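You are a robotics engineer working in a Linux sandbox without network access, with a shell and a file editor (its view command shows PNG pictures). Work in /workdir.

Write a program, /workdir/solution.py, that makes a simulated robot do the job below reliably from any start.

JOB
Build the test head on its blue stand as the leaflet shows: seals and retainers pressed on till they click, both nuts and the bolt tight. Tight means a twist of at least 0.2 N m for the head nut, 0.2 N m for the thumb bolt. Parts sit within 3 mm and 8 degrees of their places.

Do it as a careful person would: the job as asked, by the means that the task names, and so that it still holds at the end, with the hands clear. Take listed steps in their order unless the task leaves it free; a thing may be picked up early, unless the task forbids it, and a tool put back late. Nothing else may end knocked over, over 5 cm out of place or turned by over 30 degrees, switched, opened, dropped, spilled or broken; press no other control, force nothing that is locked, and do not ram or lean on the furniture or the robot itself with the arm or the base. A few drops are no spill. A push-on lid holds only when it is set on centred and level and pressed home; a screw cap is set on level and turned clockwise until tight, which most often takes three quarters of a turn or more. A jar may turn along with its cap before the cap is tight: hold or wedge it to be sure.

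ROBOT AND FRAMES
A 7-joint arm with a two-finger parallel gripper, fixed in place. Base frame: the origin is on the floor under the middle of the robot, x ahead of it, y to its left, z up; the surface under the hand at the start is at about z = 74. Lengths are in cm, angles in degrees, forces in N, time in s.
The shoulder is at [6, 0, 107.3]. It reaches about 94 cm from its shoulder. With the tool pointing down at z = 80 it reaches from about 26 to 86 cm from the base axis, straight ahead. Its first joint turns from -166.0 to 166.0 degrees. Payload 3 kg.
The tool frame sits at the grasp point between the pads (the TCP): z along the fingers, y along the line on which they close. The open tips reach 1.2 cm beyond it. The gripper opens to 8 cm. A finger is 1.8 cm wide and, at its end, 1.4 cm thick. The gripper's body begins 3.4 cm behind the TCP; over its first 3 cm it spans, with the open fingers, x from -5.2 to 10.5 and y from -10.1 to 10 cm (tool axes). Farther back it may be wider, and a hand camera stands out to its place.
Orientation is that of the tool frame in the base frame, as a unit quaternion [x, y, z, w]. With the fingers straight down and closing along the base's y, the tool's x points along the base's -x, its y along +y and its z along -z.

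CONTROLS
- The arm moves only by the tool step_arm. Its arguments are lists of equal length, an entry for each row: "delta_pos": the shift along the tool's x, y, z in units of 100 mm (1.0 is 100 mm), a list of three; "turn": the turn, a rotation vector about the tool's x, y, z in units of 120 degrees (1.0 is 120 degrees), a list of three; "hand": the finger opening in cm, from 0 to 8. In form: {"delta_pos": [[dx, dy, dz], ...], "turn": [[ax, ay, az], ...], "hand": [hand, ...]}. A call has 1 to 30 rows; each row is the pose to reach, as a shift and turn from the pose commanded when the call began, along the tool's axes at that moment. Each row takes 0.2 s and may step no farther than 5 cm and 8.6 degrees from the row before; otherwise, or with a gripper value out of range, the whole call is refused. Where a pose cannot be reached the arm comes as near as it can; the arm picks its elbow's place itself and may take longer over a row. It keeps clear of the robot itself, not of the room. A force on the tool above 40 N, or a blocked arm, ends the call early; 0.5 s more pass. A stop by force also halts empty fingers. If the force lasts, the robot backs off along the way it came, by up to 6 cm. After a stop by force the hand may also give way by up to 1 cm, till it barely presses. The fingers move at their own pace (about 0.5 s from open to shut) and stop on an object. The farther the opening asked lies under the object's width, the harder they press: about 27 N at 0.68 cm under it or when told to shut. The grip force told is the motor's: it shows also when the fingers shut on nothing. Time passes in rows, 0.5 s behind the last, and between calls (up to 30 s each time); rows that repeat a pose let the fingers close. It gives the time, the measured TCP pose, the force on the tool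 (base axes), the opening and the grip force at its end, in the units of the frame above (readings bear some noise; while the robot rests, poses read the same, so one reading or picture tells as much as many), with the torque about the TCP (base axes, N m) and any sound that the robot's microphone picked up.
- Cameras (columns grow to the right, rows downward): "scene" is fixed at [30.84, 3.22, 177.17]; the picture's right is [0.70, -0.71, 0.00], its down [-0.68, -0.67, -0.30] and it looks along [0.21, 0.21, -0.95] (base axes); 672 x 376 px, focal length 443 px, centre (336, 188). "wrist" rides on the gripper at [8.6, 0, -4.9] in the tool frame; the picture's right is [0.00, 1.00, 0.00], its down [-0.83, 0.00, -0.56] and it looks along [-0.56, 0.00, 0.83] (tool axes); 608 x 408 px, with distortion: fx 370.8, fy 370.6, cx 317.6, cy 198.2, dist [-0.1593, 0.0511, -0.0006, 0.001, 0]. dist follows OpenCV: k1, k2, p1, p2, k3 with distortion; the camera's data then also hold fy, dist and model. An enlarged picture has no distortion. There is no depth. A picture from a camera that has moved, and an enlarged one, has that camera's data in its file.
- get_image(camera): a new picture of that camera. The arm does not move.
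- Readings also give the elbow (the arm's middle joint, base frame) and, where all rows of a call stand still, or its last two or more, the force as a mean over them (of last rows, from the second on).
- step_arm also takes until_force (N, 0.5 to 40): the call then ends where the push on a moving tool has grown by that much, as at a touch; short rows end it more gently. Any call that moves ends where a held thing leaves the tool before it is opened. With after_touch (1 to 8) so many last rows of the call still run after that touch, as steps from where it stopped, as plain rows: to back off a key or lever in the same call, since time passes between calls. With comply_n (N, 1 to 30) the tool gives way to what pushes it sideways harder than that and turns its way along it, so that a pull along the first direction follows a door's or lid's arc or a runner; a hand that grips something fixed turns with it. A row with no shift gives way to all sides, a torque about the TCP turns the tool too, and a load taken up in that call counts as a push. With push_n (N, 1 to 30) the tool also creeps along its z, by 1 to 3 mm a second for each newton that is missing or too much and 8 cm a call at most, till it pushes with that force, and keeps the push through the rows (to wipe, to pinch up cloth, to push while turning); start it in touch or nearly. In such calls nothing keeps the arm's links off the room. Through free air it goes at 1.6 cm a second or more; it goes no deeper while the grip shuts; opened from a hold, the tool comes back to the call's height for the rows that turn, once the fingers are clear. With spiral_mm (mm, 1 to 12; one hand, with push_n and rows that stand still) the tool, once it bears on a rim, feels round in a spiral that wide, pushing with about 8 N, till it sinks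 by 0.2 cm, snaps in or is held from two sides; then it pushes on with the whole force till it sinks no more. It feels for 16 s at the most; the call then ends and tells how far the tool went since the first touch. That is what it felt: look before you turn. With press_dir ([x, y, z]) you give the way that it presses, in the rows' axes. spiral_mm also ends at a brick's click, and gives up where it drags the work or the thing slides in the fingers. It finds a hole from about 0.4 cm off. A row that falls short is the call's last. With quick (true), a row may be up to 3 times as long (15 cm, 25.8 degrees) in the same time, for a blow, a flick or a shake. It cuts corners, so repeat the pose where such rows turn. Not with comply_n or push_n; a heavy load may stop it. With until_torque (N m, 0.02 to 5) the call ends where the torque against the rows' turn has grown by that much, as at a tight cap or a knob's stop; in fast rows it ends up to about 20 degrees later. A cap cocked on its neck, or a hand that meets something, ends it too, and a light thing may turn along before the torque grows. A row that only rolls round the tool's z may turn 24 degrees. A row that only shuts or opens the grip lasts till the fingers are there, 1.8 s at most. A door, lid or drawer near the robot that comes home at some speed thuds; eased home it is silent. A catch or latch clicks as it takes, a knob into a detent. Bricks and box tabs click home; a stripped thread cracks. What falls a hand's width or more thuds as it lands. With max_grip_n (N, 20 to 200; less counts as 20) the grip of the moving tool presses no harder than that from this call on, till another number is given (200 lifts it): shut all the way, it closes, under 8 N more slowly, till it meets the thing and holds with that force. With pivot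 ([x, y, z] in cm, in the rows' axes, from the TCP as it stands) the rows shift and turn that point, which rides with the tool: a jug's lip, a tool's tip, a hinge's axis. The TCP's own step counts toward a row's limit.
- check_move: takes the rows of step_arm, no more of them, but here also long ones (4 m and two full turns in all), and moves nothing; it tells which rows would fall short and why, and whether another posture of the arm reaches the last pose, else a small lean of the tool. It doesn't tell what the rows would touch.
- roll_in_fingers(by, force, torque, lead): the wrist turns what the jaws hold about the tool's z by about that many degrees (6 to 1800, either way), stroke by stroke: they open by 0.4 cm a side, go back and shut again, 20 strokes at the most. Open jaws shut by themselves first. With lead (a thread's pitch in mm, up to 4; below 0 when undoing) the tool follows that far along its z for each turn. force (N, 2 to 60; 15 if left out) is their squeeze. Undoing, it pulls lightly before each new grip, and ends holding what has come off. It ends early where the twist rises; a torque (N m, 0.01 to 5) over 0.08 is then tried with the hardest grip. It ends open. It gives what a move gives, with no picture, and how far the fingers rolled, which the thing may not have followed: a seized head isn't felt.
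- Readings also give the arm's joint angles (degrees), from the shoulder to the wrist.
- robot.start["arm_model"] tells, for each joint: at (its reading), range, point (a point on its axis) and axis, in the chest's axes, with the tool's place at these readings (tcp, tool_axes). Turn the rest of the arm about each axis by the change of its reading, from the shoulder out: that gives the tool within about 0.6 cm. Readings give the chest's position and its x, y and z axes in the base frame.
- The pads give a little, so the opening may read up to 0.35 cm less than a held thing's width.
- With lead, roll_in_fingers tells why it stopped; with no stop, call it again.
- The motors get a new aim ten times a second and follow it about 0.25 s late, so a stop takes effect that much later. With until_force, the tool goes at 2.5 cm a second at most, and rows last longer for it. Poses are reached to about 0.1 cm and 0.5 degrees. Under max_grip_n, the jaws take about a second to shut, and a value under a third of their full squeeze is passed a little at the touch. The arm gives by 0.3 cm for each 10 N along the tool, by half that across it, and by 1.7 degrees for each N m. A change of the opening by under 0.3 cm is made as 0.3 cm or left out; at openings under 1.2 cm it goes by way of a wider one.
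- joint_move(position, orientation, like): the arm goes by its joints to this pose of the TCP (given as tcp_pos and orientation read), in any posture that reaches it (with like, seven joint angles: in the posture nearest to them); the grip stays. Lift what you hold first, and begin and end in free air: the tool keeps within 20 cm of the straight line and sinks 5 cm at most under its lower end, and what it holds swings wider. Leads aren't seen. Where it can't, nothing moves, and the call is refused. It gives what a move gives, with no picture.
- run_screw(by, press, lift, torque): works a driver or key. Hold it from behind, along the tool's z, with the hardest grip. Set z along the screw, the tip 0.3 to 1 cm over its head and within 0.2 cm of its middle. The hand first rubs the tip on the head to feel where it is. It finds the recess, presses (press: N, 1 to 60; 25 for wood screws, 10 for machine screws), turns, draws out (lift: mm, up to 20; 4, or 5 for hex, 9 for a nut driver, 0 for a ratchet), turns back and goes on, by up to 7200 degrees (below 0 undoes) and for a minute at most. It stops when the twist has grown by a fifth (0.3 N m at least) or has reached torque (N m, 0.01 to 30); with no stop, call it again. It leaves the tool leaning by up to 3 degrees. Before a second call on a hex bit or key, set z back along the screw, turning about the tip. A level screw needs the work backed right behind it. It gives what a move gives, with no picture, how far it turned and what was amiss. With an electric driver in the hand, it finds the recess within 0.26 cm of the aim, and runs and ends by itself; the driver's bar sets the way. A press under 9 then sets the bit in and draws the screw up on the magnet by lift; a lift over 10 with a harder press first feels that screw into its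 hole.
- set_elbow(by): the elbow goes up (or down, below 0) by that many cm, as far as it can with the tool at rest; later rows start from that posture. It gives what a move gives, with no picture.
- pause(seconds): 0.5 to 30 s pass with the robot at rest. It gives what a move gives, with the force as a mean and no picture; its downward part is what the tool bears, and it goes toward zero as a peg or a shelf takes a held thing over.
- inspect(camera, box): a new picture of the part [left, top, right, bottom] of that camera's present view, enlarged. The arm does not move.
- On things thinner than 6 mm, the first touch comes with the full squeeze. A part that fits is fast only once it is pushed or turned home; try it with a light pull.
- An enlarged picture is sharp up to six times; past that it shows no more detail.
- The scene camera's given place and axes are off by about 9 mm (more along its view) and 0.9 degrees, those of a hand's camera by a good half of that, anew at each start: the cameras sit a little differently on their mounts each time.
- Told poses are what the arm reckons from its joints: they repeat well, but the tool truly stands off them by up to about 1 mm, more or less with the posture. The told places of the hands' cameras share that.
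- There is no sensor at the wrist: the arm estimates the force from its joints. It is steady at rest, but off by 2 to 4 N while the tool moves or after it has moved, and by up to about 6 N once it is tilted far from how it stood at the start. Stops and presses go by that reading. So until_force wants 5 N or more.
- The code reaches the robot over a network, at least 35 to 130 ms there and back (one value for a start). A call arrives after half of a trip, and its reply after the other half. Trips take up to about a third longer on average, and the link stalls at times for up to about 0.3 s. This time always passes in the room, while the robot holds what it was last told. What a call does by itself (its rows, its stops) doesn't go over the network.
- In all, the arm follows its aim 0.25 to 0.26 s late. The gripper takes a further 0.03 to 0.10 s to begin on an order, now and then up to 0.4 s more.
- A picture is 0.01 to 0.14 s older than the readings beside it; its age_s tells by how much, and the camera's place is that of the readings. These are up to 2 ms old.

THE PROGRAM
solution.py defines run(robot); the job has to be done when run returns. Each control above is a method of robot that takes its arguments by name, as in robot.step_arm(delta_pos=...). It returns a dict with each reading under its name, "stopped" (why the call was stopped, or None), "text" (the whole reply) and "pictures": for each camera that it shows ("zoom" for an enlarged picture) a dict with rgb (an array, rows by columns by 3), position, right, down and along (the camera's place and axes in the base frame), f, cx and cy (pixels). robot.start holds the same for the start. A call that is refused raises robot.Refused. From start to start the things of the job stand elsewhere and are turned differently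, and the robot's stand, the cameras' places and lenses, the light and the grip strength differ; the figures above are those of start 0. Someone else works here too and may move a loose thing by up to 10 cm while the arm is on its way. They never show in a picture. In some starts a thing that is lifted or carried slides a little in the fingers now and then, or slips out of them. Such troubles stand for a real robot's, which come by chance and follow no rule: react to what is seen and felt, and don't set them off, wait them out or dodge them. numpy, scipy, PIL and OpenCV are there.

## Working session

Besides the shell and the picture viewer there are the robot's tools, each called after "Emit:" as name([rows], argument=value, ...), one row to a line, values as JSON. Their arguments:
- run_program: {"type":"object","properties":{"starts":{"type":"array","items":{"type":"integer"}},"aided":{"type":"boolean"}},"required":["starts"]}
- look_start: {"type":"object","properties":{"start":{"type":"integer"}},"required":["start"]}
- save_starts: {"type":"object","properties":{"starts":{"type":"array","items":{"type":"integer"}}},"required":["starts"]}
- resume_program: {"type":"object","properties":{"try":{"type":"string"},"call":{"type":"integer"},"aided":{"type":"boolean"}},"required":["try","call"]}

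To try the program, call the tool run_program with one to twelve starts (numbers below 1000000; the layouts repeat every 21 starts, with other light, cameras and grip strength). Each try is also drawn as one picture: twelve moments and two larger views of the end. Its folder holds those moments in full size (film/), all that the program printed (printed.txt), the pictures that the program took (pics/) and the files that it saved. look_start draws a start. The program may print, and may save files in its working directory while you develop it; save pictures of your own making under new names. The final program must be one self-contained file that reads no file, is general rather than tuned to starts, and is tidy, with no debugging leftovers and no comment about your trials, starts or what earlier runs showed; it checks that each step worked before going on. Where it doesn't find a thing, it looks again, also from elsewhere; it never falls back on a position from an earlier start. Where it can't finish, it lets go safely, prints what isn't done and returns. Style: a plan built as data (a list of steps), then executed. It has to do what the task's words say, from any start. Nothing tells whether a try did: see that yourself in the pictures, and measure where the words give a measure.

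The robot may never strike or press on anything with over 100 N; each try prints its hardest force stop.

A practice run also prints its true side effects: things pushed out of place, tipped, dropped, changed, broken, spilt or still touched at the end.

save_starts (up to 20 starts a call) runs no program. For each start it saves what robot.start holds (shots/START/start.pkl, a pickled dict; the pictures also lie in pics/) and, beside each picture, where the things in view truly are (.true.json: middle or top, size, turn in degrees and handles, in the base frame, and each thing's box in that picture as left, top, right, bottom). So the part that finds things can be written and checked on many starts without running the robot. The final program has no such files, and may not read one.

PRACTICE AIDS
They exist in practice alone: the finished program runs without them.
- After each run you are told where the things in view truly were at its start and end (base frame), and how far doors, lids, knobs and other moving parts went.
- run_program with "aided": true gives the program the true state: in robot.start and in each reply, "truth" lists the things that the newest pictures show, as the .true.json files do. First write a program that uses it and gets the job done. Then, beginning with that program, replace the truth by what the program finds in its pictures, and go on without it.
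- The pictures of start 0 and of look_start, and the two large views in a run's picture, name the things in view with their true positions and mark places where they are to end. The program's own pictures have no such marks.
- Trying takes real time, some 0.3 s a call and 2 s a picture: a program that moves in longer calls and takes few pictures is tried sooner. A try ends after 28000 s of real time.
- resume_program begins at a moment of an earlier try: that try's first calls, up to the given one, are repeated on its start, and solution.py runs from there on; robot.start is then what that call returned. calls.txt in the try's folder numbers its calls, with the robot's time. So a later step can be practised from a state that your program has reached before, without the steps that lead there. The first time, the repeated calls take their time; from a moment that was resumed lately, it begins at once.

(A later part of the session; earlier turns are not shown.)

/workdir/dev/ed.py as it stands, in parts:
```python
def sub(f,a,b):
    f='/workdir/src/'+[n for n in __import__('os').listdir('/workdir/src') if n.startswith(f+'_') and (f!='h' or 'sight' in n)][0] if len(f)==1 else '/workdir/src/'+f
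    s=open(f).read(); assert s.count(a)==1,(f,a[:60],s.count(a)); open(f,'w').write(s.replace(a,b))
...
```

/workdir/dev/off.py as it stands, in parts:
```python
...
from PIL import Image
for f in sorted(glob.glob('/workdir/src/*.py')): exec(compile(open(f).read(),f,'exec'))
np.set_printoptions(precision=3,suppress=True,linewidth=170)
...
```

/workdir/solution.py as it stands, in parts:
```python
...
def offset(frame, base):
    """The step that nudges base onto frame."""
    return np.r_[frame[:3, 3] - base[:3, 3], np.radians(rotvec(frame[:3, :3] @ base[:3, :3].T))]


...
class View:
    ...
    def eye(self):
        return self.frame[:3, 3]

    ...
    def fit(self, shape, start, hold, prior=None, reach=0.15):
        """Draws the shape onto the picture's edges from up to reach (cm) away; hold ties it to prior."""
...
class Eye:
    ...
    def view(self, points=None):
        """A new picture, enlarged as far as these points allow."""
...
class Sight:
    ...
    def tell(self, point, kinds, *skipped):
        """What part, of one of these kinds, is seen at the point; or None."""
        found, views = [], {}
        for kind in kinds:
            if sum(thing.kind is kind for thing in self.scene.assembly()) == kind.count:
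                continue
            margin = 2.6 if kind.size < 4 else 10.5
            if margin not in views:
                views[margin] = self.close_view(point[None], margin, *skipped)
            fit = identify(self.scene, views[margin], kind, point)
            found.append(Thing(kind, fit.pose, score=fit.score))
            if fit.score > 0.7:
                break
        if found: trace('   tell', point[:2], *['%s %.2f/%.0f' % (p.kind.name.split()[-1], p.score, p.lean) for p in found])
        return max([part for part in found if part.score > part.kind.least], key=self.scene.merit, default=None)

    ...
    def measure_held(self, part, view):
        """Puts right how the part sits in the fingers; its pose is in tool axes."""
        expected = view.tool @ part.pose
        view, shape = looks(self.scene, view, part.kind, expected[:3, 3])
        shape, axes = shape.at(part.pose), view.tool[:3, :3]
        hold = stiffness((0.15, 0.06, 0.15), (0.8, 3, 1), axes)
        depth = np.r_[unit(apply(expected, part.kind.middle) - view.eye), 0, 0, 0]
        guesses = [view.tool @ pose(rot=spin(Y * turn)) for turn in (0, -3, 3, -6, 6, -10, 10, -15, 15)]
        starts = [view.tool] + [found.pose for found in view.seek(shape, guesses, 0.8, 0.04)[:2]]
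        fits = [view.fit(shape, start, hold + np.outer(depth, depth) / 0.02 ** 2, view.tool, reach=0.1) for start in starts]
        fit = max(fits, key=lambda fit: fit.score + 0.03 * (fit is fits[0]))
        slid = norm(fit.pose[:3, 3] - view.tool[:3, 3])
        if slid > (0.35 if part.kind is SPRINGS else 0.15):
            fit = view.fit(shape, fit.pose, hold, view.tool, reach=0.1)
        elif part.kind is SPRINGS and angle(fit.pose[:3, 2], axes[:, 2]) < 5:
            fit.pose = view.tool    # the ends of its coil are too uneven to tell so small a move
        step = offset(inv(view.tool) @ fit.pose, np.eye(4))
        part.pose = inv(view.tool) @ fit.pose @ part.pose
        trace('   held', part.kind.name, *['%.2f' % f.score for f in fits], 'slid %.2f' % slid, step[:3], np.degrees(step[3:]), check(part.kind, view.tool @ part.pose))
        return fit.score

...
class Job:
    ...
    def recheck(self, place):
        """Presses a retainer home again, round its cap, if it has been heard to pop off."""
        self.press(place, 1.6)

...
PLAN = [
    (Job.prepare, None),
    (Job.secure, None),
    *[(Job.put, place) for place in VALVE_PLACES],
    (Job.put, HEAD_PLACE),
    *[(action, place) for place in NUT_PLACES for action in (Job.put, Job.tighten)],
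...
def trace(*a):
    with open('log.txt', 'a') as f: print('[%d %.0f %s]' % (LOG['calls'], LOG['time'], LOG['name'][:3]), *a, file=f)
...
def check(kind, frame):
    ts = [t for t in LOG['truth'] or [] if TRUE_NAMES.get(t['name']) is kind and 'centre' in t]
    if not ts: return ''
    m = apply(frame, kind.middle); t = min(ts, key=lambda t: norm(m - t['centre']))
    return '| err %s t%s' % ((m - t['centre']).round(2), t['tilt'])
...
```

```bash
cd /workdir; cat src/i_grasps.py src/k_plan.py; cat dev/go.py dev/devlib.py dev/drops.py
```

```text
# ---------------------------------------------------------------- choosing grasps

TILTS = np.arange(-60, 61, 6)
HOVER = pose(-Z * 5)        # where the hand waits before a grasp, in the axes of the grasp


@dataclass(eq=False)
class Grasp:
    tool: np.ndarray
    grip: Grip
    opening: float
    tilt: float = None      # the tilt with which the part is set down again; None if it is to be built in


def corners(shape):
    points = np.concatenate(shape.pieces())
    return points[ConvexHull(points).vertices]


def lowest_points(gap):
    """The corners of the hand that may come near the floor, and how far each should keep from it."""
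    body = corners(BODY)
    tips = np.concatenate(fingers(gap).pieces())
    tips, body = tips[tips[:, 2] > -1], body[body[:, 2] > -12]
    return np.r_[tips, body], np.r_[np.full(len(tips), 0.07), np.full(len(body), 0.3)]


def raised(scene, tools, gap):
    """The tool poses, lifted where the hand would touch the floor."""
    points, margins = lowest_points(gap)
    points = np.einsum('nij,kj->nki', tools[:, :3, :3], points) + tools[:, None, :3, 3]
    tools[:, 2, 3] += np.maximum(0, (scene.floor(points) + margins - points[..., 2]).max(1))
    return tools


def pinches(scene, part, grip):
    """Tool poses that take a resting part by this grip with the fingers level, and a cost for each."""
    a, b = apply(part.pose, [grip.a, grip.b])
    if grip.across is not None:
        across = part.pose[:3, :3] @ grip.across
        yaws = heading(across) + np.array([90, 270]) if abs(across[2]) < 0.2 else []
    else:
        yaws = np.arange(0, 360, 15) if abs(part.pose[2, 2]) > 0.985 else heading(part.pose[:3, 2]) + np.array([0, 180])
    line, length = spread(a, b, norm(b - a) / 14 + 1e-9), max(norm(b - a), 0.5)
    places = [(point, side, depth) for point in spread(a, b, 1.1)
              for side in (0, -0.35, 0.35, -0.7, 0.7) for depth in (0.2, 0.55, 0.9)]
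    points, sides, depths = (np.array(column) for column in zip(*places))
    tools, costs = [np.zeros((0, 4, 4))], [np.zeros(0)]
    for yaw in yaws:
        for tilt in TILTS:
            rot, way = upright(yaw, tilt), spin(Z * yaw)[:, 0]
            some = np.tile(pose(rot=rot), (len(places), 1, 1))
            low = min(rot[2] @ (x, 0, TIP) for x in (-0.9, 0.9))
            some[:, :3, 3] = points + np.outer(sides - 0.7 * rot[:, 2] @ way, way) - np.outer(low + depths, Z)
            some = raised(scene, some, grip.width + 0.8)
            x, _, z = np.moveaxis((line - some[:, None, :3, 3]) @ rot, -1, 0)
            depth = np.minimum(np.minimum(0.9 - abs(x), TIP - z), z + 0.5)
            covered = np.clip(depth / 0.2, 0, 1).mean(1) * length / min(length, 1.4)
            cost = (3 * np.maximum(0, 1 - covered) + 0.4 * abs(sides) + 0.8 * np.maximum(0, 0.6 - depth.max(1))
                    + 0.05 * norm(points - part.middle, axis=1) + (tilt / 70) ** 2)
            keep = [i for i in np.argsort(cost)[:12] if covered[i] > 0.25]
            tools.append(some[keep])
            costs.append(cost[keep])
    return np.concatenate(tools), np.concatenate(costs)


def skewed(tools, by):
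    """The tool poses with the hand leant toward the robot, out of the plane of the pads."""
    pads = tools[:, :3, 3] + 0.7 * tools[:, :3, 2]
    outward = tools[:, :3, 1] * np.sign((tools[:, :2, 1] * pads[:, :2]).sum(1))[:, None]
    turns = Rotation.from_rotvec(np.cross(outward, Z) * by, degrees=True).as_matrix()
    tools = tools.copy()
    tools[:, :3, :3] = turns @ tools[:, :3, :3]
    tools[:, :3, 3] = pads - 0.7 * tools[:, :3, 2]
    return tools


def squared(held, grip):
    """A part's pose in tool axes once the pads have pressed it square and centred."""
    line = apply(held, spread(grip.a, grip.b, 0.2))
    at = line[norm(line - Z * 0.5, axis=1).argmin()]
    if grip.across is None:
        turn = swing(held[:3, 2], held[:3, 2] * (1, 0, 1))
    else:
        across = held[:3, :3] @ grip.across
        turn = swing(across, Y * np.sign(across[1]))
    return pose(at * (1, 0, 1), turn) @ pose(-at) @ held


def releases(part, tools, gap):
    """For each grasp, the best tilt at which to set the part down again, and the cost of how it then lies."""
    kind, held = part.kind, inv(tools) @ part.pose
    rises = np.array([upright(0, tilt)[2] for tilt in TILTS])
    points, margins = lowest_points(gap)
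    ups = np.einsum('tj,njk->ntk', rises, held[:, :3, :3])
    lowest = held[:, :3, 3] @ rises.T + (ups @ corners(kind.shape).T).min(-1)
    drop = np.maximum(0, lowest - (rises @ points.T - margins).min(1))
    lean, tipping = np.degrees(np.arccos(np.clip(ups[..., 2], -1, 1))), kind.tipping(ups)
    lying = 7 + np.where(lean > 88, (lean - 88) / 7, (88 - lean) * kind.size / 60)
    costs = np.minimum(lying, 15 + (180 - lean) / 8)
    costs = np.where(tipping < 1, 1.5 * tipping, costs)
    costs += drop * (1.5 + kind.size / 3) + 20 * (drop > 1.2) + (TILTS / 80) ** 2
    return TILTS[costs.argmin(1)], costs.min(1)


class Planner:
    """Chooses among tool poses, by reach and by clearance."""

    def __init__(self, arm, scene):
        self.arm, self.scene = arm, scene
        self.failed = []        # the tool poses of grasps that did not work

    def strain(self, tools):
        """The cost of the arm's posture at each pose; infinite where it is out of reach."""
        joints, room = self.arm.chain.solve(tools)
        cost = abs(joints[:, 6]) / 200 + abs(joints[:, 6] - self.arm.joints[6]) / 300 + np.maximum(0, 15 - room) / 15
        return np.where((room >= 1) & self.scene.keeps_off(self.arm.chain.forearm(joints)), cost, np.inf)

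    def best(self, tools, costs, hands, obstacles, way, leaving=None):
        """The best tool pose with room for one of the hands on the way (tool axes) to it, as
        (cost, index of the pose, index of the hand); leaving gives the room on the way out from a pose."""
        tools, best = np.asarray(tools), (np.inf, None, None)
        costs = np.broadcast_to(costs, len(tools))
        order = np.argsort(costs)
        for batch in np.array_split(order, len(order) // 150 + 1):
            if not len(batch) or costs[batch[0]] > best[0]:
                break
            totals = costs[batch] + self.strain(tools[batch]) + 0.2 * self.strain(tools[batch] @ way)
            for total, i in sorted(zip(totals, batch)):
                for k, hand in enumerate(hands):
                    if total + 0.5 * k < best[0]:
                        free = obstacles.along(hand, [tools[i], tools[i] @ way], 0.05)
                        if leaving and free >= 0.05:
                            free = min(free, leaving(tools[i]))
                        if free >= 0.05:
                            best = min(best, (total + 0.5 * k + 4 * max(0, 0.45 - free), i, k))
        return best

    def grasp(self, part, grip, tools, costs, *skipped):
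        openings, others = (grip.width + 1.0, grip.width + 0.5), Obstacles(self.scene, part, *skipped)
        for tool in self.failed:
            alike = np.einsum('nij,ij->n', tools[:, :3, :3], tool[:3, :3]) > 1 + 2 * np.cos(np.radians(25))
            costs = costs + 3 * (alike & (norm(tools[:, :3, 3] - tool[:3, 3], axis=1) < 2))
        *hands, shut = [BODY + fingers(gap) for gap in (*openings, grip.width - 0.15)]
        cost, i, k = self.best(tools, costs, hands, Obstacles(self.scene, *skipped, aim=part), HOVER,
                               lambda tool: others.along(shut, [tool, shifted(tool, Z * 3)], 0.05))
        return (cost, i, None) if i is None else (cost, i, Grasp(tools[i], grip, openings[k]))

    def building_grasp(self, part, *skipped):
        """A grasp with which the part can be built in; or None."""
        kind, grip = part.kind, part.kind.grips[0]
        if part.lean < 10:
            at = apply(part.pose, Z * (kind.tips + TIP))
            yaws = np.arange(0, 360, 10) if kind.round else heading(part.pose[:3, 0]) + np.array([0, 180])
            sides = (0, -0.25, 0.25, -0.5, 0.5) if kind.round else (0,)
            lifts = (0, 0.2) if grip.b[2] > kind.tips + 0.45 else (0,)
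            moves = [(side, 0, -lift) for side in sides for lift in lifts]
            tools = np.array([pose(at, upright(yaw)) @ pose(move) for move in moves for yaw in yaws])
            tools, costs = raised(self.scene, tools, grip.width + 1), np.repeat(np.abs(moves)[:, 0] * 2.0, len(yaws))
            costs += 8 * np.maximum(0, tools[:, 2, 3] - at[2] - 0.08)
            keep = tools[:, 2, 3] < at[2] + 0.35
        elif kind.slant:
            tools, costs = pinches(self.scene, part, grip)
            slants = np.degrees(np.arccos(np.clip(-tools[:, :3, 2] @ part.pose[:3, 2], -1, 1)))
            costs, keep = costs + slants / 25, slants < kind.slant
        else:
            return None
        return self.grasp(part, grip, tools[keep], costs[keep], *skipped)[2]

    def moving_grasp(self, part, *skipped):
        """The grasp that best serves to stand the part up, or else to bring it to a better place; or None."""
        best = (25, None)
        for rank, grip in enumerate(part.kind.grips):
            tools, costs = pinches(self.scene, part, grip)
            if not len(tools):
                continue
            tilts, outcomes = releases(part, tools, grip.width + 1)
            for skew in (0, 7, 14) if norm(part.middle[:2]) > 78 else (0,):
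                leaning = skewed(tools, skew)
                clear = raised(self.scene, leaning.copy(), grip.width + 0.8)
                lifts = clear[:, 2, 3] - leaning[:, 2, 3]
                totals = costs + outcomes + 0.5 * rank + skew / 4 + 6 * lifts
                keep = (totals < best[0]) & (lifts < 0.45)
                cost, i, grasp = self.grasp(part, grip, clear[keep], totals[keep], *skipped)
                if cost < best[0]:
                    best = cost, replace(grasp, tilt=tilts[keep][i])
        return best[1]

    def blocker(self, part):
        """A loose thing that can be moved and whose going lets the hand at the part; or None."""
        near = [other for other in self.scene.loose() if other is not part and norm(other.middle - part.middle) < 19]
        near.sort(key=lambda other: norm(other.middle - part.middle) - other.kind.size / 2)
        for count in range(1, min(len(near), 5) + 1):
            if self.moving_grasp(part, *near[:count]) and self.moving_grasp(near[count - 1]):
                return near[count - 1]
        return None

    def setting_down(self, held, tilt, gap):
        """The tool pose at which the held part comes down on a free place, where it can be taken again."""
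        def again(tool):
            frame = tool @ held.pose
            if held.kind.tipping(frame[2, :3]) < 1:
                return pose(tool[:3, 3], upright(heading(tool[:3, 1]) - 90))
            return pose(tool[:3, 3] + Z, upright(heading(frame[:3, 2]), 45))

        points, margins = lowest_points(gap)
        tools, costs = [], []
        for spot, cost in self.scene.spots(self.arm.tool[:3, 3], held.kind.size / 2):
            for yaw in heading(spot) + np.arange(0, 360, 30):
                tool = pose(rot=upright(yaw, tilt))
                frame = tool @ held.pose
                low = min(apply(frame, corners(held.kind.shape))[:, 2].min(), (points @ tool[2, :3] - margins).min())
                tools.append(shifted(tool, spot - (*apply(frame, held.kind.middle)[:2], low)))
                costs.append(cost)
        hand, obstacles, i = BODY + fingers(gap), Obstacles(self.scene, floor=False), None
        if tools:
            costs = costs + np.minimum(5, self.strain([again(tool) for tool in tools]))
            i = self.best(tools, costs, [hand], obstacles, HOVER,
                          lambda tool: max(0.05, obstacles.clearance(hand, again(tool)) - 1))[1]
        if i is None:
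            raise Trouble(f'there is no free place for the {held.kind.name}')
        return tools[i]


# ---------------------------------------------------------------- the plan

STROKE = 19                 # how far the fingers roll either way when they turn a nut
TIGHT = 0.3                 # the twist, in N m, that a nut or the bolt has to bear
ATTEMPTS = 7
SIDES = ('intake', 'exhaust')

VALVE_PLACES = [Place(kind.name, kind, STANDS, at + Z * (PLATE - POCKET), 0.4, apart=5, until=HEADS)
                for kind, at in zip((INTAKE, EXHAUST), STEMS)]
HEAD_PLACE = Place('cylinder head', HEADS, STANDS, Z * PLATE, 8.9, short=1.35)
NUT_PLACES = [Place(f'{side} nut', NUTS, STANDS, at + Z * (PLATE + 2), 1.9, 0.75, 0.75) for side, at in zip(SIDES, STUDS)]
CARRIER_PLACE = Place('rocker carrier', CARRIERS, HEADS, POST + Z * 3.6, 1.6, until=BOLTS)
BOLT_PLACE = Place('thumb bolt', BOLTS, HEADS, POST + Z * 2.85, 8.3, 0.72, 0.7, 0.25, apart=4)


def on_stems(kind, height, *more, **named):
    return [Place(f'{side} {kind.name}', kind, HEADS, at + Z * height, *more, **named) for side, at in zip(SIDES, STEMS)]


RETAINER_PLACES = on_stems(RETAINERS, 6.87, 1.95, 0.12, 0.12)
PLAN = [
    (Job.prepare, None),
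    (Job.secure, None),
    *[(Job.put, place) for place in VALVE_PLACES],
    (Job.put, HEAD_PLACE),
    *[(action, place) for place in NUT_PLACES for action in (Job.put, Job.tighten)],
    (Job.align, HEAD_PLACE),
    *[(Job.put, place) for place in on_stems(SEATS, 3.6, 5.2, 0.7)],
    *[(action, place) for place in on_stems(SEALS, 4.35, 4.45, 0.1, 0.1) for action in (Job.put, Job.press)],
    *[(Job.put, place) for place in on_stems(SPRINGS, 3.955, 4.85, slack=0.6, apart=4)],
    *[(action, place) for place in RETAINER_PLACES for action in (Job.put, Job.press)],
    *[(Job.put, place) for place in on_stems(CAPS, 8.1, 0.7, slack=0.4, until=CARRIERS)],
    *[(Job.recheck, place) for place in RETAINER_PLACES],
    (Job.put, CARRIER_PLACE),
    (Job.put, BOLT_PLACE),
    (Job.tighten, BOLT_PLACE),
    (Job.withdraw, None),
]


def describe(step):
    action, place = step
    return f'{action.__name__} {place.name}' if place else action.__name__


def execute(job):
    left, failures = PLAN[len(job.done):], Counter()
    while left and failures[left[0]] < ATTEMPTS:
        action, place = step = left[0]
        LOG['tag'] = describe(step).replace(' ', '_'); trace('=====', describe(step), failures[step])
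        try:
            action(job, place)
            left = left[1:]
            job.done = PLAN[:PLAN.index(left[0])] if left else PLAN; checkpoint(job)
        except (Trouble, job.arm.robot.Refused) as trouble:
            print(f'{describe(step)}: {trouble}'); trace('TROUBLE', trouble)
            failures[step] += 1
            job.recover()
            empty = job.knocked_off(place)
            left = [other for other in PLAN if other in left or other[1] in empty]
    print('not done: ' + ', '.join(map(describe, left)) if left else 'done')


def run(robot):
    execute(Job(robot))
def run(robot):
    job = begin(robot, RESUME); LOG['stop'] = STOP
    try: execute(job)
    except SystemExit: pass
    except Exception:
        import traceback; trace(traceback.format_exc()); print(traceback.format_exc()[-600:])

import pickle, time, os, json
from PIL import Image
np.set_printoptions(precision=2, suppress=True, linewidth=200)
LOG = dict(n=0, tag='v', truth=None, calls=0, time=0, name='')
def trace(*a):
    with open('log.txt', 'a') as f: print('[%d %.0f %s]' % (LOG['calls'], LOG['time'], LOG['name'][:3]), *a, file=f)
class Spy:
    """saves every picture with its camera data"""
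    def __init__(s, robot, start=None): s._r = robot; s.start = {**(start or {}), **{k: v for k, v in robot.start.items() if not (start and k == 'pictures')}}; s.Refused = robot.Refused; s.last = s.start
    def __getattr__(s, name):
        f = getattr(s._r, name)
        def call(**kw):
            LOG['calls'] += 1
            r = f(**kw)
            if 'tcp_pos' in r:
                s.last = r; LOG['time'] = r['time']
                extra = {k: v for k, v in r.items() if v and k not in ('text', 'time', 'tcp_pos', 'orientation', 'wrist_force', 'moment', 'finger_gap', 'grasp_force', 'joint angles', 'elbow', 'chest position', 'chest axes', 'pictures', 'truth') and not k.startswith(('joints allow', 'stopped in', 'mean force', 'stops so'))}
                if 'stopped' in extra: extra['stopped'] = extra['stopped'].split(';')[0].replace('the force on the tool changed by as much as was asked', 'FORCE').replace('stopped in ', '')
                lines = [l for l in r['text'].split('\n') if l.split(':')[0] not in r]
                if extra or lines: trace('   >>', name, extra, lines)
            if name == 'inspect':
                p = r['pictures']['zoom']; nm = '%03d_%s' % (LOG['n'], LOG['tag']); LOG['n'] += 1; LOG['truth'] = r.get('truth'); LOG.setdefault('all', []).extend(r.get('truth') or []); LOG['name'] = nm
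                Image.fromarray(p['rgb']).save(nm + '.png', compress_level=1)
                d = {k: v for k, v in p.items() if k != 'rgb'}; d.update(truth=r.get('truth'), name=nm, gap=s.last['finger_gap'], box=kw['box'], q=s.last['joint angles'])
                if 'job' in LOG: d['state'] = state(LOG['job'])
                pickle.dump(d, open(nm + '.pkl', 'wb'))
            return r
        return call
def state(job):
    return dict(C=job.sight.eye.correction, hues=job.scene.hues, bare=np.packbits(job.scene.bare), foot=list(job.scene.footings), things=[(t.kind.name, t.pose, t.loose, t.score) for t in job.scene.things], calls=LOG['calls'], n=LOG['n'],
                held=(job.held.kind.name, job.held.pose) if job.held else None, opening=job.arm.opening, built={k.name: job.scene.things.index(t) for k, t in getattr(job, 'built', {}).items() if t in job.scene.things}, done=[0] * len(getattr(job, 'done', [])), tried={k.name: v for k, v in getattr(job, 'tried', {}).items()}, clicks=list(getattr(job.arm, 'clicks', [])))
def restore(job, st):
    kinds = {k.name: k for k in globals().values() if isinstance(k, Kind)}
    sc = job.scene; sc.things[:] = [Thing(kinds[n], p, l, s) for n, p, l, s in st['things']]; sc.hues = st.get('hues'); job.sight.eye.correction = st['C']
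    if 'bare' in st: sc.bare = np.unpackbits(st['bare']).reshape(sc.bare.shape) > 0; PL = {p.name: p for _, p in PLAN if p}; job.built = {PL[k]: sc.things[i] for k, i in st['built'].items()}; job.done = st['done']; job.tried = {PL[k]: v for k, v in st['tried'].items()}; job.arm.clicks = st.get('clicks', [])
    sc.footings = st.get('foot') or [p for t in sc.things if not t.loose for p in t.skin[::5] if p[2] < BENCH + 1]
    for t in sc.things:
        if t.kind.name in ('stand', 'leaflet', 'kitting board'): setattr(sc, t.kind.name.split()[-1], t)
    job.held = Thing(kinds[st['held'][0]], st['held'][1]) if st['held'] else None; job.arm.opening = st['opening']
def save(job, name):
    job.arm.rows([np.eye(4)])
    pickle.dump(dict(state(job), start={k: v for k, v in job.arm.robot.start.items()}), open(name + '.pk', 'wb')); trace('SAVED', name, 'call', LOG['calls']); print('saved', name, LOG['calls'])
def begin(robot, path=None):
    st = pickle.load(open('/workdir/runs/' + path, 'rb')) if path else None
    job = Job(Spy(robot, st and st['start']))
    if st: restore(job, st); LOG['calls'] = st['calls']
    LOG['job'] = job
    return job
def truth_of(job, name):
    S = job.scene.stand.pose
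    return [(np.round(apply(inv(S), t['centre']), 2).tolist(), t['tilt']) for t in LOG['truth'] or [] if name in t['name'] and 'centre' in t and norm(apply(inv(S), t['centre'])[:2]) < 9]
TRUE_NAMES={'bright intake valve':INTAKE,'black exhaust valve':EXHAUST,'cylinder head':HEADS,'head nut':NUTS,'spring seat':SEATS,'stem seal':SEALS,'valve spring':SPRINGS,'spring retainer':RETAINERS,'lash cap':CAPS,'rocker carrier':CARRIERS,'thumb bolt':BOLTS}
def check(kind, frame):
    ts = [t for t in LOG['truth'] or [] if TRUE_NAMES.get(t['name']) is kind and 'centre' in t]
    if not ts: return ''
    m = apply(frame, kind.middle); t = min(ts, key=lambda t: norm(m - t['centre']))
    return '| err %s t%s' % ((m - t['centre']).round(2), t['tilt'])
def checkpoint(job):
    job.arm.rows([np.eye(4)]); n = len(job.done)
    pickle.dump(dict(state(job), start=dict(job.arm.robot.start)), open('s%02d.pk' % n, 'wb')); trace('SAVED s%02d' % n, 'call', LOG['calls'])
    if n >= LOG.get('stop', 99): raise SystemExit
# fault injection: the fingers open for a moment while a part is carried
import random
_rows, _bring = Arm.rows, Job.bring
DR = dict(armed=False, had=set(), rng=random.Random())
def rows(self, steps, openings=None, **o):
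    if DR['armed'] and self.holding and len(steps) > 2:
        DR['armed'] = False
        k = int(len(steps) * DR['rng'].uniform(*DROP_AT)); steps = (list(steps[:k + 2]) + [steps[min(k + 1, len(steps) - 1)]] * 8)[:30]
        k = min(k, 22); openings = [0] * k + [min(8, self.gap + 1.5)] * 3 + [0] * (len(steps) - k - 3)
        trace('DROP', LOG['job'].held.kind.name, 'row', k, apply(inv(LOG['job'].scene.stand.pose), (self.tool @ steps[k])[:3, 3]))
    return _rows(self, steps, openings, **o)
def bring(self, place, rise):
    if 'seeded' not in DR: DR['seeded'] = DR['rng'].seed(int(abs(self.sight.eye.correction[0, 3]) * 1e6))
    DR['armed'] = place not in DR['had'] and DR['rng'].random() < DROP_P.get(place.kind.name, DROP_P['*']); DR['had'].add(place)
    try: return _bring(self, place, rise)
    finally: DR['armed'] = False
Arm.rows, Job.bring = rows, bring
```

```bash
cd /workdir; cat src/j_job.py
```

```text
# ---------------------------------------------------------------- the job

@dataclass(frozen=True, eq=False)
class Place:
    """Where a part belongs."""
    name: str
    kind: Kind
    base: Kind              # what it is built onto
    at: np.ndarray          # its foot, in the axes of that
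    entry: float            # how high over its place it is clear of what it slides onto
    short: float = 0.0      # how high over its place it is let go
    rests: float = 0.0      # how high over its place it stays till it is pressed or screwed home
    slack: float = 0.17     # how much higher it may be let go, if it gets no farther
    apart: float = 1.0      # how high over its entry it is measured, so that it stands out from what is behind it
    until: Kind = None      # it can be knocked off till a part of this kind is in


class Job:
    def __init__(self, robot):
        self.arm, self.scene = Arm(robot), Scene()
        self.mover, self.planner = Mover(self.arm, self.scene), Planner(self.arm, self.scene)
        self.sight = Sight(self.arm, self.scene, self.mover)
        self.held = None        # the part in the fingers, with its pose in tool axes
        self.built = {}         # the parts that are in, by their places
        self.done = []
        self.tried = {}         # how many clicks had been heard when a part was last taken for each place

    # taking and setting down

    def approach(self, part, plan):
        """Brings the hand over a part for the grasp that plan gives, once the part is measured from there."""
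        grasp = plan(part)
        for _ in range(4):
            if not grasp:
                break
            self.mover.go(grasp.tool @ HOVER, opening=grasp.opening)
            if not self.sight.measure(part, part.kind.least - 0.08):
                break
            grasp = plan(part)
            if grasp:
                step = offset(grasp.tool @ HOVER, self.arm.tool)
                if norm(step[:3]) < 1.6 and norm(step[3:]) < np.radians(16):
                    return grasp
        return None

    def take(self, part, grasp):
        arm, tool = self.arm, grasp.tool
        arm.opening = grasp.opening
        arm.follow([tool @ HOVER, tool @ pose(-Z * 2.5)], 1.5)
        arm.follow([tool], 0.5, until_force=10)
        trace('at grasp', offset(arm.tool, tool)[:3], arm.force, 'tilt %.0f' % angle(tool[:3, 2], -Z), grasp.tilt)
        if norm(arm.tool[:3, 3] - tool[:3, 3]) > 0.35:
            self.planner.failed.append(tool)
            raise Trouble(f'the fingers met something on their way to the {part.kind.name}')
        arm.grip(0)
        trace('gripped', part.kind.name, arm.gap, arm.force)
        if not -0.45 < arm.gap - grasp.grip.width < 0.3 + grasp.grip.width / 20:
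            if arm.gap < 0.2:
                self.sight.miss(part)
            self.planner.failed.append(tool)
            arm.grip(grasp.opening)
            raise Trouble(f'the fingers did not close on the {part.kind.name} as meant')
        self.scene.remove(part)
        self.held = Thing(part.kind, squared(inv(arm.tool) @ part.pose, grasp.grip), score=part.score)
        arm.holding = arm.gap
        over = self.scene.assembly()
        tops = [thing.skin[norm(thing.skin[:, :2] - part.middle[:2], axis=1) < part.kind.size / 2, 2] for thing in over]
        rise = np.concatenate(tops + [part.pose[2:3, 3]]).max() - part.skin[:, 2].min()
        arm.follow([shifted(arm.tool, Z * 1), shifted(arm.tool, Z * (2.5 + max(0, rise)))], 1)

    def let_go(self, opening):
        arm, part = self.arm, self.held
        part.pose, self.held, arm.holding = arm.tool @ part.pose, None, None
        self.scene.things.append(part)
        arm.grip(opening)
        return part

    def set_down(self, tilt):
        """Puts the held part on a free place of the bench, with the hand at this tilt."""
        arm, width = self.arm, self.arm.gap
        tool = self.planner.setting_down(self.held, tilt, min(OPEN, width + 1.6))
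        self.mover.go(shifted(tool, Z * 2.5), self.held)
        arm.follow([shifted(tool, Z * 1)], 1)
        arm.follow([shifted(tool, -Z * 0.08)], 0.25, until_force=7)
        part = self.let_go(width + 0.5)
        trace('set down', part.kind.name, part.middle, 'lean %.0f' % part.lean, arm.force)
        arm.rows([np.eye(4)] * 3)
        arm.grip(width + 1.6)
        arm.follow([arm.tool @ HOVER], 1.2)
        if part.kind is SPRINGS and part.lean > 90:
            part.pose = part.pose @ pose(2 * part.kind.middle, spin(X * 180))
        if part.kind.tipping(part.pose[2, :3]) < 1:
            part.pose = pose((*part.pose[:2, 3], BENCH), swing(part.pose[:3, 2], Z) @ part.pose[:3, :3])

    def shift(self, part):
        """Sets a part down elsewhere, as nearly upright as can be; tells whether there was a way to."""
        grasp = self.approach(part, self.planner.moving_grasp)
        if grasp:
            self.take(part, grasp)
            self.set_down(grasp.tilt)
        return bool(grasp)

    def choose(self, kind):
        """The loose part of this kind to use next: one that is left on the stand, or else a handy one."""
        def awkward(part):
            on_stand = (abs(apply(inv(self.scene.stand.pose), part.middle)[:2]) < (8.5, 3.6)).all()
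            return (-2 * on_stand + 12 * max(0, 0.55 - part.score) + part.lean / 180 + part.failures
                    + max(0, norm(part.middle[:2]) - 75) / 20)

        self.sight.search(kind)
        return min(self.scene.loose(kind), key=awkward)

    def fetch(self, kind):
        """Takes a part of this kind as it is built in; first turns it, or clears the way to it, if need be."""
        planner = self.planner
        for _ in range(10):
            part = self.choose(kind)
            if not self.sight.examine(part):
                continue
            part.failures += 1
            grasp = self.approach(part, planner.building_grasp)
            if grasp:
                return self.take(part, grasp)
            if part in self.scene.things and not self.shift(part) and part in self.scene.things:
                blocker = planner.blocker(part)
                trace('blocker', blocker and blocker.kind.name)
                if blocker and self.sight.examine(blocker):
                    self.shift(blocker)
        raise Trouble(f'no {kind.name} could be taken')

    def secure(self, _):
        """Lays the bolt on a free place of the bench if it lies on an edge, from where it could roll away."""
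        part = self.choose(BOLTS)
        if not self.sight.examine(part):
            raise Trouble('the thumb bolt is not where it was seen')
        under = self.scene.floor(around(apply(part.pose, [Z * 0, BOLTS.thickest]), 1.5))
        trace('secure', part.lean, under - BENCH)
        if np.ptp(under) > 0.1:
            self.shift(part)

    # building in

    def target(self, place):
        base = next(thing for thing in self.scene.assembly() if thing.kind is place.base)
        return base.pose @ pose(place.at)

    def over(self, target):
        """The tool pose, turned as little as can be, at which the held part is at the target."""
        now = self.arm.tool @ self.held.pose
        if self.held.kind.round:
            target = pose(target[:3, 3], swing(now[:3, 2], target[:3, 2]) @ now[:3, :3])
        return target @ inv(self.held.pose)

    def bring(self, place, rise):
        """Carries the held part to stand this high over its place."""
        part, target = self.held, self.target(place)
        yaws = np.arange(0, 360, 10) if part.kind.round else [0]
        tools = [target @ pose(Z * (place.short + 0.25), spin(Z * yaw)) @ inv(part.pose) for yaw in yaws]
        way = pose(part.pose[:3, 2] * (rise - place.short - 0.25))
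        hands = [BODY + fingers(self.arm.gap + more) for more in (0.7, 0.4)]
        _, i, k = self.planner.best(tools, 0, hands, Obstacles(self.scene), way)
        if i is None:
            raise Trouble(f'there is no room for the hand at the {place.name}')
        self.mover.go(tools[i] @ way, part)
        return (0.7, 0.4)[k]

    def sight_in(self, place):
        """Measures the held part and then its place, in one picture if that serves; gives the place's pose."""
        part, sight, target = self.held, self.sight, self.target(place)
        if part.kind is BOLTS:
            score = sight.measure_bolt(part)
            self.arm.follow([self.over(shifted(target, Z * (place.entry + 1)))], 1)
            view = sight.close_view(around(target[:3, 3] + Z * place.entry, 2), 0.9)
        else:
            skin = apply(self.arm.tool @ part.pose, part.kind.shape.skin())
            view = sight.close_view(np.r_[skin, around(target[:3, 3], 2.5)], 0.9)
            view.screen = view.hand
            score = sight.measure_held(part, view)
        if score < 0.25:
            raise Trouble(f'the {part.kind.name} is not seen as it should sit in the fingers')
        view.screen = view.hand + part.kind.shape.at(view.tool @ part.pose)
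        return sight.drift(view, target[:3, 3] + Z * place.entry * (part.kind is BOLTS)) @ target

    def lower(self, place, target):
        """Lowers the held part as far as it is carried; tells whether it got there."""
        arm = self.arm

        def left():
            return (arm.tool @ self.held.pose)[2, 3] - target[2, 3] - place.short

        arm.follow([self.over(shifted(target, Z * (place.entry + 0.5)))], 1)
        for _ in range(3):
            heights = [height for height in (0.45, 0.3, 0.15, 0.02) if height < left()] + [-0.12]
            arm.follow([self.over(shifted(target, Z * (place.short + h))) for h in heights], 0.3, until_force=10)
            trace('down', apply(inv(target), (arm.tool @ self.held.pose)[:3, 3]), arm.force)
            if left() < 0.17 or norm(arm.force[:2]) < 4:
                break
            target = shifted(target, np.r_[arm.force[:2] * 0.012, 0])
        if left() >= place.slack and place.kind.size < 4:
            arm.rows([np.eye(4)] * 5, push_n=9, spiral_mm=3, press_dir=(-arm.tool[2, :3]).tolist())
            trace('felt', apply(inv(target), (arm.tool @ self.held.pose)[:3, 3]), arm.force)
        return left() < place.slack

    def sits(self, place, part=None):
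        """Looks whether a part sits at its place, from several sides if need be; notes it as built in if so."""
        scene, sight, kind, target = self.scene, self.sight, place.kind, self.target(place)
        heights = np.r_[place.rests, np.arange(0, place.entry + 0.3, 0.3)]
        stand_in, best = Thing(kind, shifted(target, Z * place.rests)), Fit(target)
        leeway, most_lean = (0.4, 3.5) if kind.shank else (0.2, 5)
        scene.remove(part)
        for look in range(3):
            if look or not part or kind is SPRINGS:
                scene.things.append(stand_in)
                try:
                    sight.face(stand_in, 17 + kind.size / 2)
                finally:
                    scene.remove(stand_in)
            fit = sight.on_axis(kind, target, heights)
            away = apply(inv(target), fit.pose[:3, 3])
            if (fit.score > 0.52 and norm(away[:2]) < 0.25 and -leeway < away[2] < place.rests + leeway
                    and angle(fit.pose[:3, 2], Z) < most_lean):
                exact = fit.pose if place.base is STANDS else target
                at = (*exact[:2, 3], target[2, 3] + np.clip(away[2], 0, place.rests))
                self.built[place] = scene.add(kind, pose(at, spin(Z * heading(exact[:3, 0]))), loose=False)
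                return True
            best = fit if fit.score > best.score else best
        if best.score > 0.52:
            scene.things.append(Thing(kind, best.pose, score=best.score))
        sight.hint = target[:3, 3] if part else sight.hint
        return False

    def put(self, place):
        """Fetches a part and sets it into its place."""
        arm = self.arm
        if place in self.tried and self.sits(place):
            return
        self.tried.pop(place, None)
        self.fetch(place.kind)
        self.tried[place] = len(arm.clicks)
        rise = place.entry + place.apart
        more = self.bring(place, rise)
        for _ in range(3):
            if self.lower(place, self.sight_in(place)):
                break
            arm.follow([shifted(arm.tool, Z * (self.target(place)[2, 3] + rise - (arm.tool @ self.held.pose)[2, 3]))], 1)
        else:
            raise Trouble(f'the {place.kind.name} does not go down')
        part = self.let_go(arm.gap + more)
        arm.follow([arm.tool @ pose(-Z * 1.5), arm.tool @ pose(-Z * 4)], 1)
        if not self.sits(place, part):
            raise Trouble(f'the {place.kind.name} does not sit in its place')

    def above(self, part, height, gap, rolls=(0,)):
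        """Brings the tool over a built-in part; gives its pose on the part's axis with the tips at this height."""
        target = pose((*part.pose[:2, 3], height + TIP))
        tools = [target @ pose(rot=upright(heading(self.scene.stand.pose[:3, 0]) + yaw)) for yaw in range(0, 360, 10)]
        hand = sum(((BODY + fingers(gap)).at(pose(rot=spin(Z * roll))) for roll in rolls), Shape())
        i = self.planner.best(tools, 0, [hand], Obstacles(self.scene, part), pose(-Z * 3))[1]
        if i is None:
            raise Trouble(f'there is no room for the hand over the {part.kind.name}')
        self.mover.go(tools[i] @ pose(-Z * 3.5), opening=max(gap, 2.0))
        view = self.sight.close_view(around(part.middle, 2.5), 0.9)
        view.screen = view.hand
        return self.sight.drift(view, part.middle) @ tools[i]

    def clicked(self, place):
        """Whether the part at this place was heard to click home, and not to pop off since."""
        at = self.target(place)[:2, 3]
        return [home for home, where in self.arm.clicks[self.tried[place]:] if norm(where - at) < 2][-1:] == [True]

    def press(self, place, gap=0.95):
        """Pushes a part down, with the fingers nearly shut round the valve stem, till it clicks."""
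        arm, part = self.arm, self.built[place]
        if not self.clicked(place):
            tool = self.above(part, part.skin[:, 2].max(), gap + 0.15)
            arm.follow([shifted(tool, Z * 0.8)], 1)
            arm.grip(gap)
            arm.follow([shifted(tool, -Z * 0.5)], 0.2, until_force=6)
            for force in (14, 24, 30, 30):
                if not self.clicked(place):
                    arm.rows([np.eye(4)] * 8, push_n=force)
                    trace('push', force, '%.2f' % (arm.tool[2, 3] - tool[2, 3]), arm.force)
            arm.follow([shifted(arm.tool, Z * 0.6)], 1)
            arm.grip(2)
            arm.follow([shifted(arm.tool, Z * 3.5)], 2)
        if not self.clicked(place):
            raise Trouble(f'the {place.kind.name} has not clicked')
        part.pose = self.target(place)

    def recheck(self, place):
        """Presses a retainer home again, round its cap, if it has been heard to pop off."""
        self.press(place, 1.6)

    def strokes(self, opening):
        """Three short clockwise strokes with the hardest grip; the fingers go back open before each."""
        stroke = ((-1, opening), (-2, opening), (-2, opening), (-2, 0), (-2, 0), (-1, 0), (0, 0), (0, 0),
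                  (0, opening), (0, opening)) * 3
        reply = self.arm.rows([pose(rot=spin(Z * STROKE * roll)) for roll, _ in stroke], [gap for _, gap in stroke])
        if reply['stopped']:
            raise Trouble(f'the turning was stopped ({reply["stopped"]})')

    def resists(self, part, opening):
        """One slow stroke; tells whether the part bore the twist that counts as tight."""
        arm, end = self.arm, self.arm.tool
        arm.follow([end @ pose(rot=spin(-Z * 2 * STROKE)), end @ pose(rot=spin(Z * (4 - 2 * STROKE)))])
        arm.grip(0)
        gripped = abs(arm.gap - part.kind.grips[0].width) < 0.4
        tight = arm.rows([pose(rot=spin(Z * roll)) for roll in range(2, 2 * STROKE - 3, 2)], until_torque=TIGHT)['stopped']
        trace('resists', gripped, arm.gap, tight)
        arm.grip(opening)
        arm.follow([end])
        return gripped and 'torque' in str(tight)

    def tighten(self, place):
        """Screws a part down till it is at its place and bears a hard twist."""
        arm, part, kind, target = self.arm, self.built[place], place.kind, self.target(place)
        opening, tips = kind.grips[0].width + 0.45, kind.grips[0].a[2] + (0.3 if kind is NUTS else 0)
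        tool = self.above(part, target[2, 3] + tips, opening, (3 - STROKE, STROKE - 3))
        arm.grip(opening)
        axis, heights = tool[:2, 3], []
        for _ in range(14):
            home = pose((*axis, part.pose[2, 3] + tips + TIP), tool[:3, :3] @ spin(Z * STROKE))
            if arm.follow([home], 0.6, until_force=12)['stopped'] and arm.tool[2, 3] > home[2, 3] + 0.3:
                raise Trouble(f'the fingers do not get round the {kind.name}')
            for _ in range(int(np.clip(heights[-1] / 0.05, 2, 5)) if heights else 0):
                self.strokes(opening)
            height = self.sight.height(part, axis, tips - 1.5)
            if height is None:
                raise Trouble(f'the {kind.name} is not seen between the fingers')
            heights.append(np.clip(height - target[2, 3], 0, place.rests + 0.2))
            part.pose[2, 3] = target[2, 3] + heights[-1]
            trace('screw %.3f' % (height - target[2, 3]), arm.force, check(kind, part.pose))
            if len(heights) > 1 and heights[-1] < 0.2 and heights[-2] - heights[-1] < 0.07 and self.resists(part, opening):
                break
        else:
            raise Trouble(f'the {kind.name} does not get tight')
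        for _ in range(2):
            self.strokes(opening)
        arm.follow([shifted(arm.tool, Z * 4)], 1.5)
        part.pose = target

    def align(self, place):
        """Measures a part that others are built onto, from two sides."""
        part, sight, weight = self.built[place], self.sight, stiffness((0.2, 0.2, 0.02), (0.05, 0.05, 2))
        for _ in range(2):
            sight.face(part, 22)
            view = sight.close_view(part.skin, 2, part, self.scene.stand)
            fit = view.fit(part.kind.shape, part.pose, weight, reach=0.2)
            trace('align', '%.2f' % fit.score, offset(fit.pose, part.pose)[:3], np.degrees(offset(fit.pose, part.pose)[5]), check(part.kind, fit.pose))
            part.pose, weight = fit.pose, weight + inv(inv(fit.weight + stiffness(5, 10)) + inv(stiffness(0.04, 0.1)))
        for other in self.scene.assembly():
            if other.kind in (INTAKE, EXHAUST):
                stem = apply(part.pose, STEMS[other.kind is EXHAUST])
                other.pose = pose((*stem[:2], other.pose[2, 3]))

    # getting ready, and getting out of trouble

    def prepare(self, _):
        self.sight.set_up()
        self.sight.survey()
        trace('survey', sorted(p.kind.name.split()[-1] + ' %.2f' % p.score for p in self.scene.loose()))

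    def withdraw(self, _=None):
        """Lifts the hand clear of everything."""
        arm = self.arm
        if not self.held:
            arm.grip(max(arm.opening, arm.gap + 0.4, 1.3))
        arm.follow([arm.tool @ pose(-Z * 2), shifted(arm.tool @ pose(-Z * 4), Z * max(2, BENCH + 20 - arm.tool[2, 3]))], 2)

    def recover(self):
        """Brings the hand to where it is empty and free."""
        arm = self.arm
        for _ in range(3):
            try:
                if self.held and arm.gap < 0.15:
                    self.sight.hint, self.held, arm.holding = (arm.tool @ self.held.pose)[:3, 3], None, None
                arm.holding = arm.gap if self.held else None
                self.withdraw()
                if self.held:
                    part = replace(self.held, pose=arm.tool @ self.held.pose)
                    self.set_down(releases(part, arm.tool[None], arm.gap + 1)[0][0])
                return
            except Trouble as trouble:
                print(f'while recovering: {trouble}')

    def knocked_off(self, current):
        """Looks again at the part being worked on and at those that stand free; gives the places now empty."""
        kinds, empty = [place.kind for place in self.built], []
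        for place, part in list(self.built.items()):
            if place is current or (place.until and place.until not in kinds):
                self.scene.remove(self.built.pop(place))
                try:
                    if not self.sits(place):
                        self.sight.hint = part.middle
                        empty.append(place)
                except Trouble:
                    self.built[place] = part
                    self.scene.things.append(part)
        return empty
```

```bash
cd /workdir; cp -r src dev/src_041; cat > dev/strip.py <<'EOF'
import glob, re, sys
text = ''.join(open(f).read() for f in sorted(glob.glob('/workdir/src/*.py')))
out = []
for line in text.split('\n'):
    s = line.strip()
    if s.startswith(('trace(', 'if found: trace(', "LOG['tag']", 'job.done =', 'self.done =')) or s.endswith('#DEV'):
        continue
    line = re.sub(r'; trace\(.*$', '', line).replace('PLAN[len(job.done):]', 'list(PLAN)')
    out.append(line)
text = re.sub(r'\n{4,}', '\n\n\n', '\n'.join(out))
text = re.sub(r'(?<=[^\n])\n\n# -----', '\n\n\n# -----', text)
for word in ('trace', 'LOG', 'check(', 'checkpoint', '.done'):
    assert word not in text.replace('recheck(', ''), word
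open('/workdir/solution.py', 'w').write(text)
for n, line in enumerate(text.split('\n'), 1):
    if len(line) > 120: print('long', n, len(line), line.strip()[:70])
print(len(text.split('\n')), 'lines')
EOF
python3 - <<'EOF'
exec(open('/workdir/dev/ed.py').read())
sub('h', "        step = offset(inv(view.tool) @ fit.pose, np.eye(4))\n", "        step = offset(inv(view.tool) @ fit.pose, np.eye(4))  #DEV\n")
EOF
python3 dev/strip.py; python3 -c "import solution"; python3 -m pyflakes solution.py 2>&1 | head; cat dev/ed.py dev/lg.sh dev/jobof.py dev/sheet.py; ls runs | tail -20
```

```text
long 451 121 Hull([(x, y, z) for y in (-1.5, 1.5) for x, z in ((6.3, -7.1), (9.75, 
long 949 122 np.r_[lower + 3:upper:4, upper + np.array([0, 2, 4, 7, 10, 14, 20, 27]
long 962 121 across = [nudged(point, (1 - share) * errors[0] + share * errors[1]) f
long 1045 121 sightings.append((view.tool @ MOUNT, inv(view.frame) @ fit.pose, np.li
long 1053 122 return np.r_[np.concatenate(errors), steps / (0.5, 0.5, 0.8, 0.01, 0.0
long 1084 122 bench, board = (np.minimum(norm(hue - own, axis=2), norm(hue - own - S
long 1186 121 thick = view.silhouette(Shape(slab(1.4, 1.4, -1, 1)).at(fit.pose @ pos
long 1523 127 kept, moved = (view.fit(BOARD, start, stiffness(more, more), reach=0.3
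long 1562 124 fits = [view.fit(shape, start, hold + np.outer(depth, depth) / 0.02 **
long 2079 121 arm.follow([shifted(arm.tool, Z * (self.target(place)[2, 3] + rise - (
long 2141 123 tight = arm.rows([pose(rot=spin(Z * roll)) for roll in range(2, 2 * ST
long 2164 123 if len(heights) > 1 and heights[-1] < 0.2 and heights[-2] - heights[-1
long 2197 123 arm.follow([arm.tool @ pose(-Z * 2), shifted(arm.tool @ pose(-Z * 4), 
long 2241 122 NUT_PLACES = [Place(f'{side} nut', NUTS, STANDS, at + Z * (PLATE + 2),
long 2247 121 return [Place(f'{side} {kind.name}', kind, HEADS, at + Z * height, *mo
2294 lines
python3.13: No module named pyflakes
def sub(f,a,b):
    f='/workdir/src/'+[n for n in __import__('os').listdir('/workdir/src') if n.startswith(f+'_') and (f!='h' or 'sight' in n)][0] if len(f)==1 else '/workdir/src/'+f
    s=open(f).read(); assert s.count(a)==1,(f,a[:60],s.count(a)); open(f,'w').write(s.replace(a,b))
def cut(f,a,b,new):
    f='/workdir/src/'+[n for n in __import__('os').listdir('/workdir/src') if n.startswith(f+'_') and (f!='h' or 'sight' in n)][0] if len(f)==1 else '/workdir/src/'+f
    s=open(f).read(); assert s.count(a)==1,(f,a[:60],s.count(a)); i=s.index(a); j=s.index(b,i+1) if b else len(s); open(f,'w').write(s[:i]+new+s[j:])
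#!/bin/bash
# lg.sh run from to [width]
cd /workdir; R=$(ls -d runs/$1* | tail -1); sed -n "/${2:-.}/,/${3:-zzzz}/p" $R/log.txt | sed -E "s/the commanded pose[^'\"]*//g; s/, 'stopped in row[^}]*//; s/np.float64\(([^)]*)\)/\1/g; s/^\[([0-9]+) [0-9]+ ([0-9]*)\]/\1 \2/; s/  +/ /g; s/\[ /[/g; s/ \]/]/g; s/\b0\./\./g; s/ \[\]$//" | cut -c1-${4:-170}
exec(open('/workdir/dev/data.py').read())
def jobof(run,n):
    d=load(glob.glob(f'/workdir/runs/{run}/{n:03d}_*.png')[0]); st0=pickle.load(open(sorted(glob.glob(f'/workdir/runs/{run}/s*.pk'))[0],'rb'))
    class R: start=st0['start']; Refused=Exception
    job=Job(R); restore(job,d['state']); job.arm.joints=np.array(d['q']); job.arm.tool=d['told']@inv(MOUNT); job.arm.gap=d['gap']; return job,d
import sys,glob
from PIL import Image,ImageDraw
run=sys.argv[1]; ns=sys.argv[2:]
R=sorted(glob.glob(f'/workdir/runs/{run}*'))[-1]
W=456;H=306;cols=3
im=Image.new('RGB',(W*min(cols,len(ns)),H*((len(ns)+cols-1)//cols)))
for k,n in enumerate(ns):
    f=glob.glob(f'{R}/{int(n):03d}_*.png')[0]
    p=Image.open(f).convert('RGB').resize((W,H),Image.LANCZOS); ImageDraw.Draw(p).text((3,3),f.split('/')[-1],fill=(255,255,0))
    im.paste(p,(W*(k%cols),H*(k//cols)))
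im.save('/tmp/sheet.png')
039_start37
039_start9
040_start43
040_start45
040_start48
040_start50
040_start52
040_start54
040_start55
040_start56
040_start57
040_start59
040_start60
040_start61
041_start64
041_start66
041_start71
041_start76
041_start80
041_start81
```

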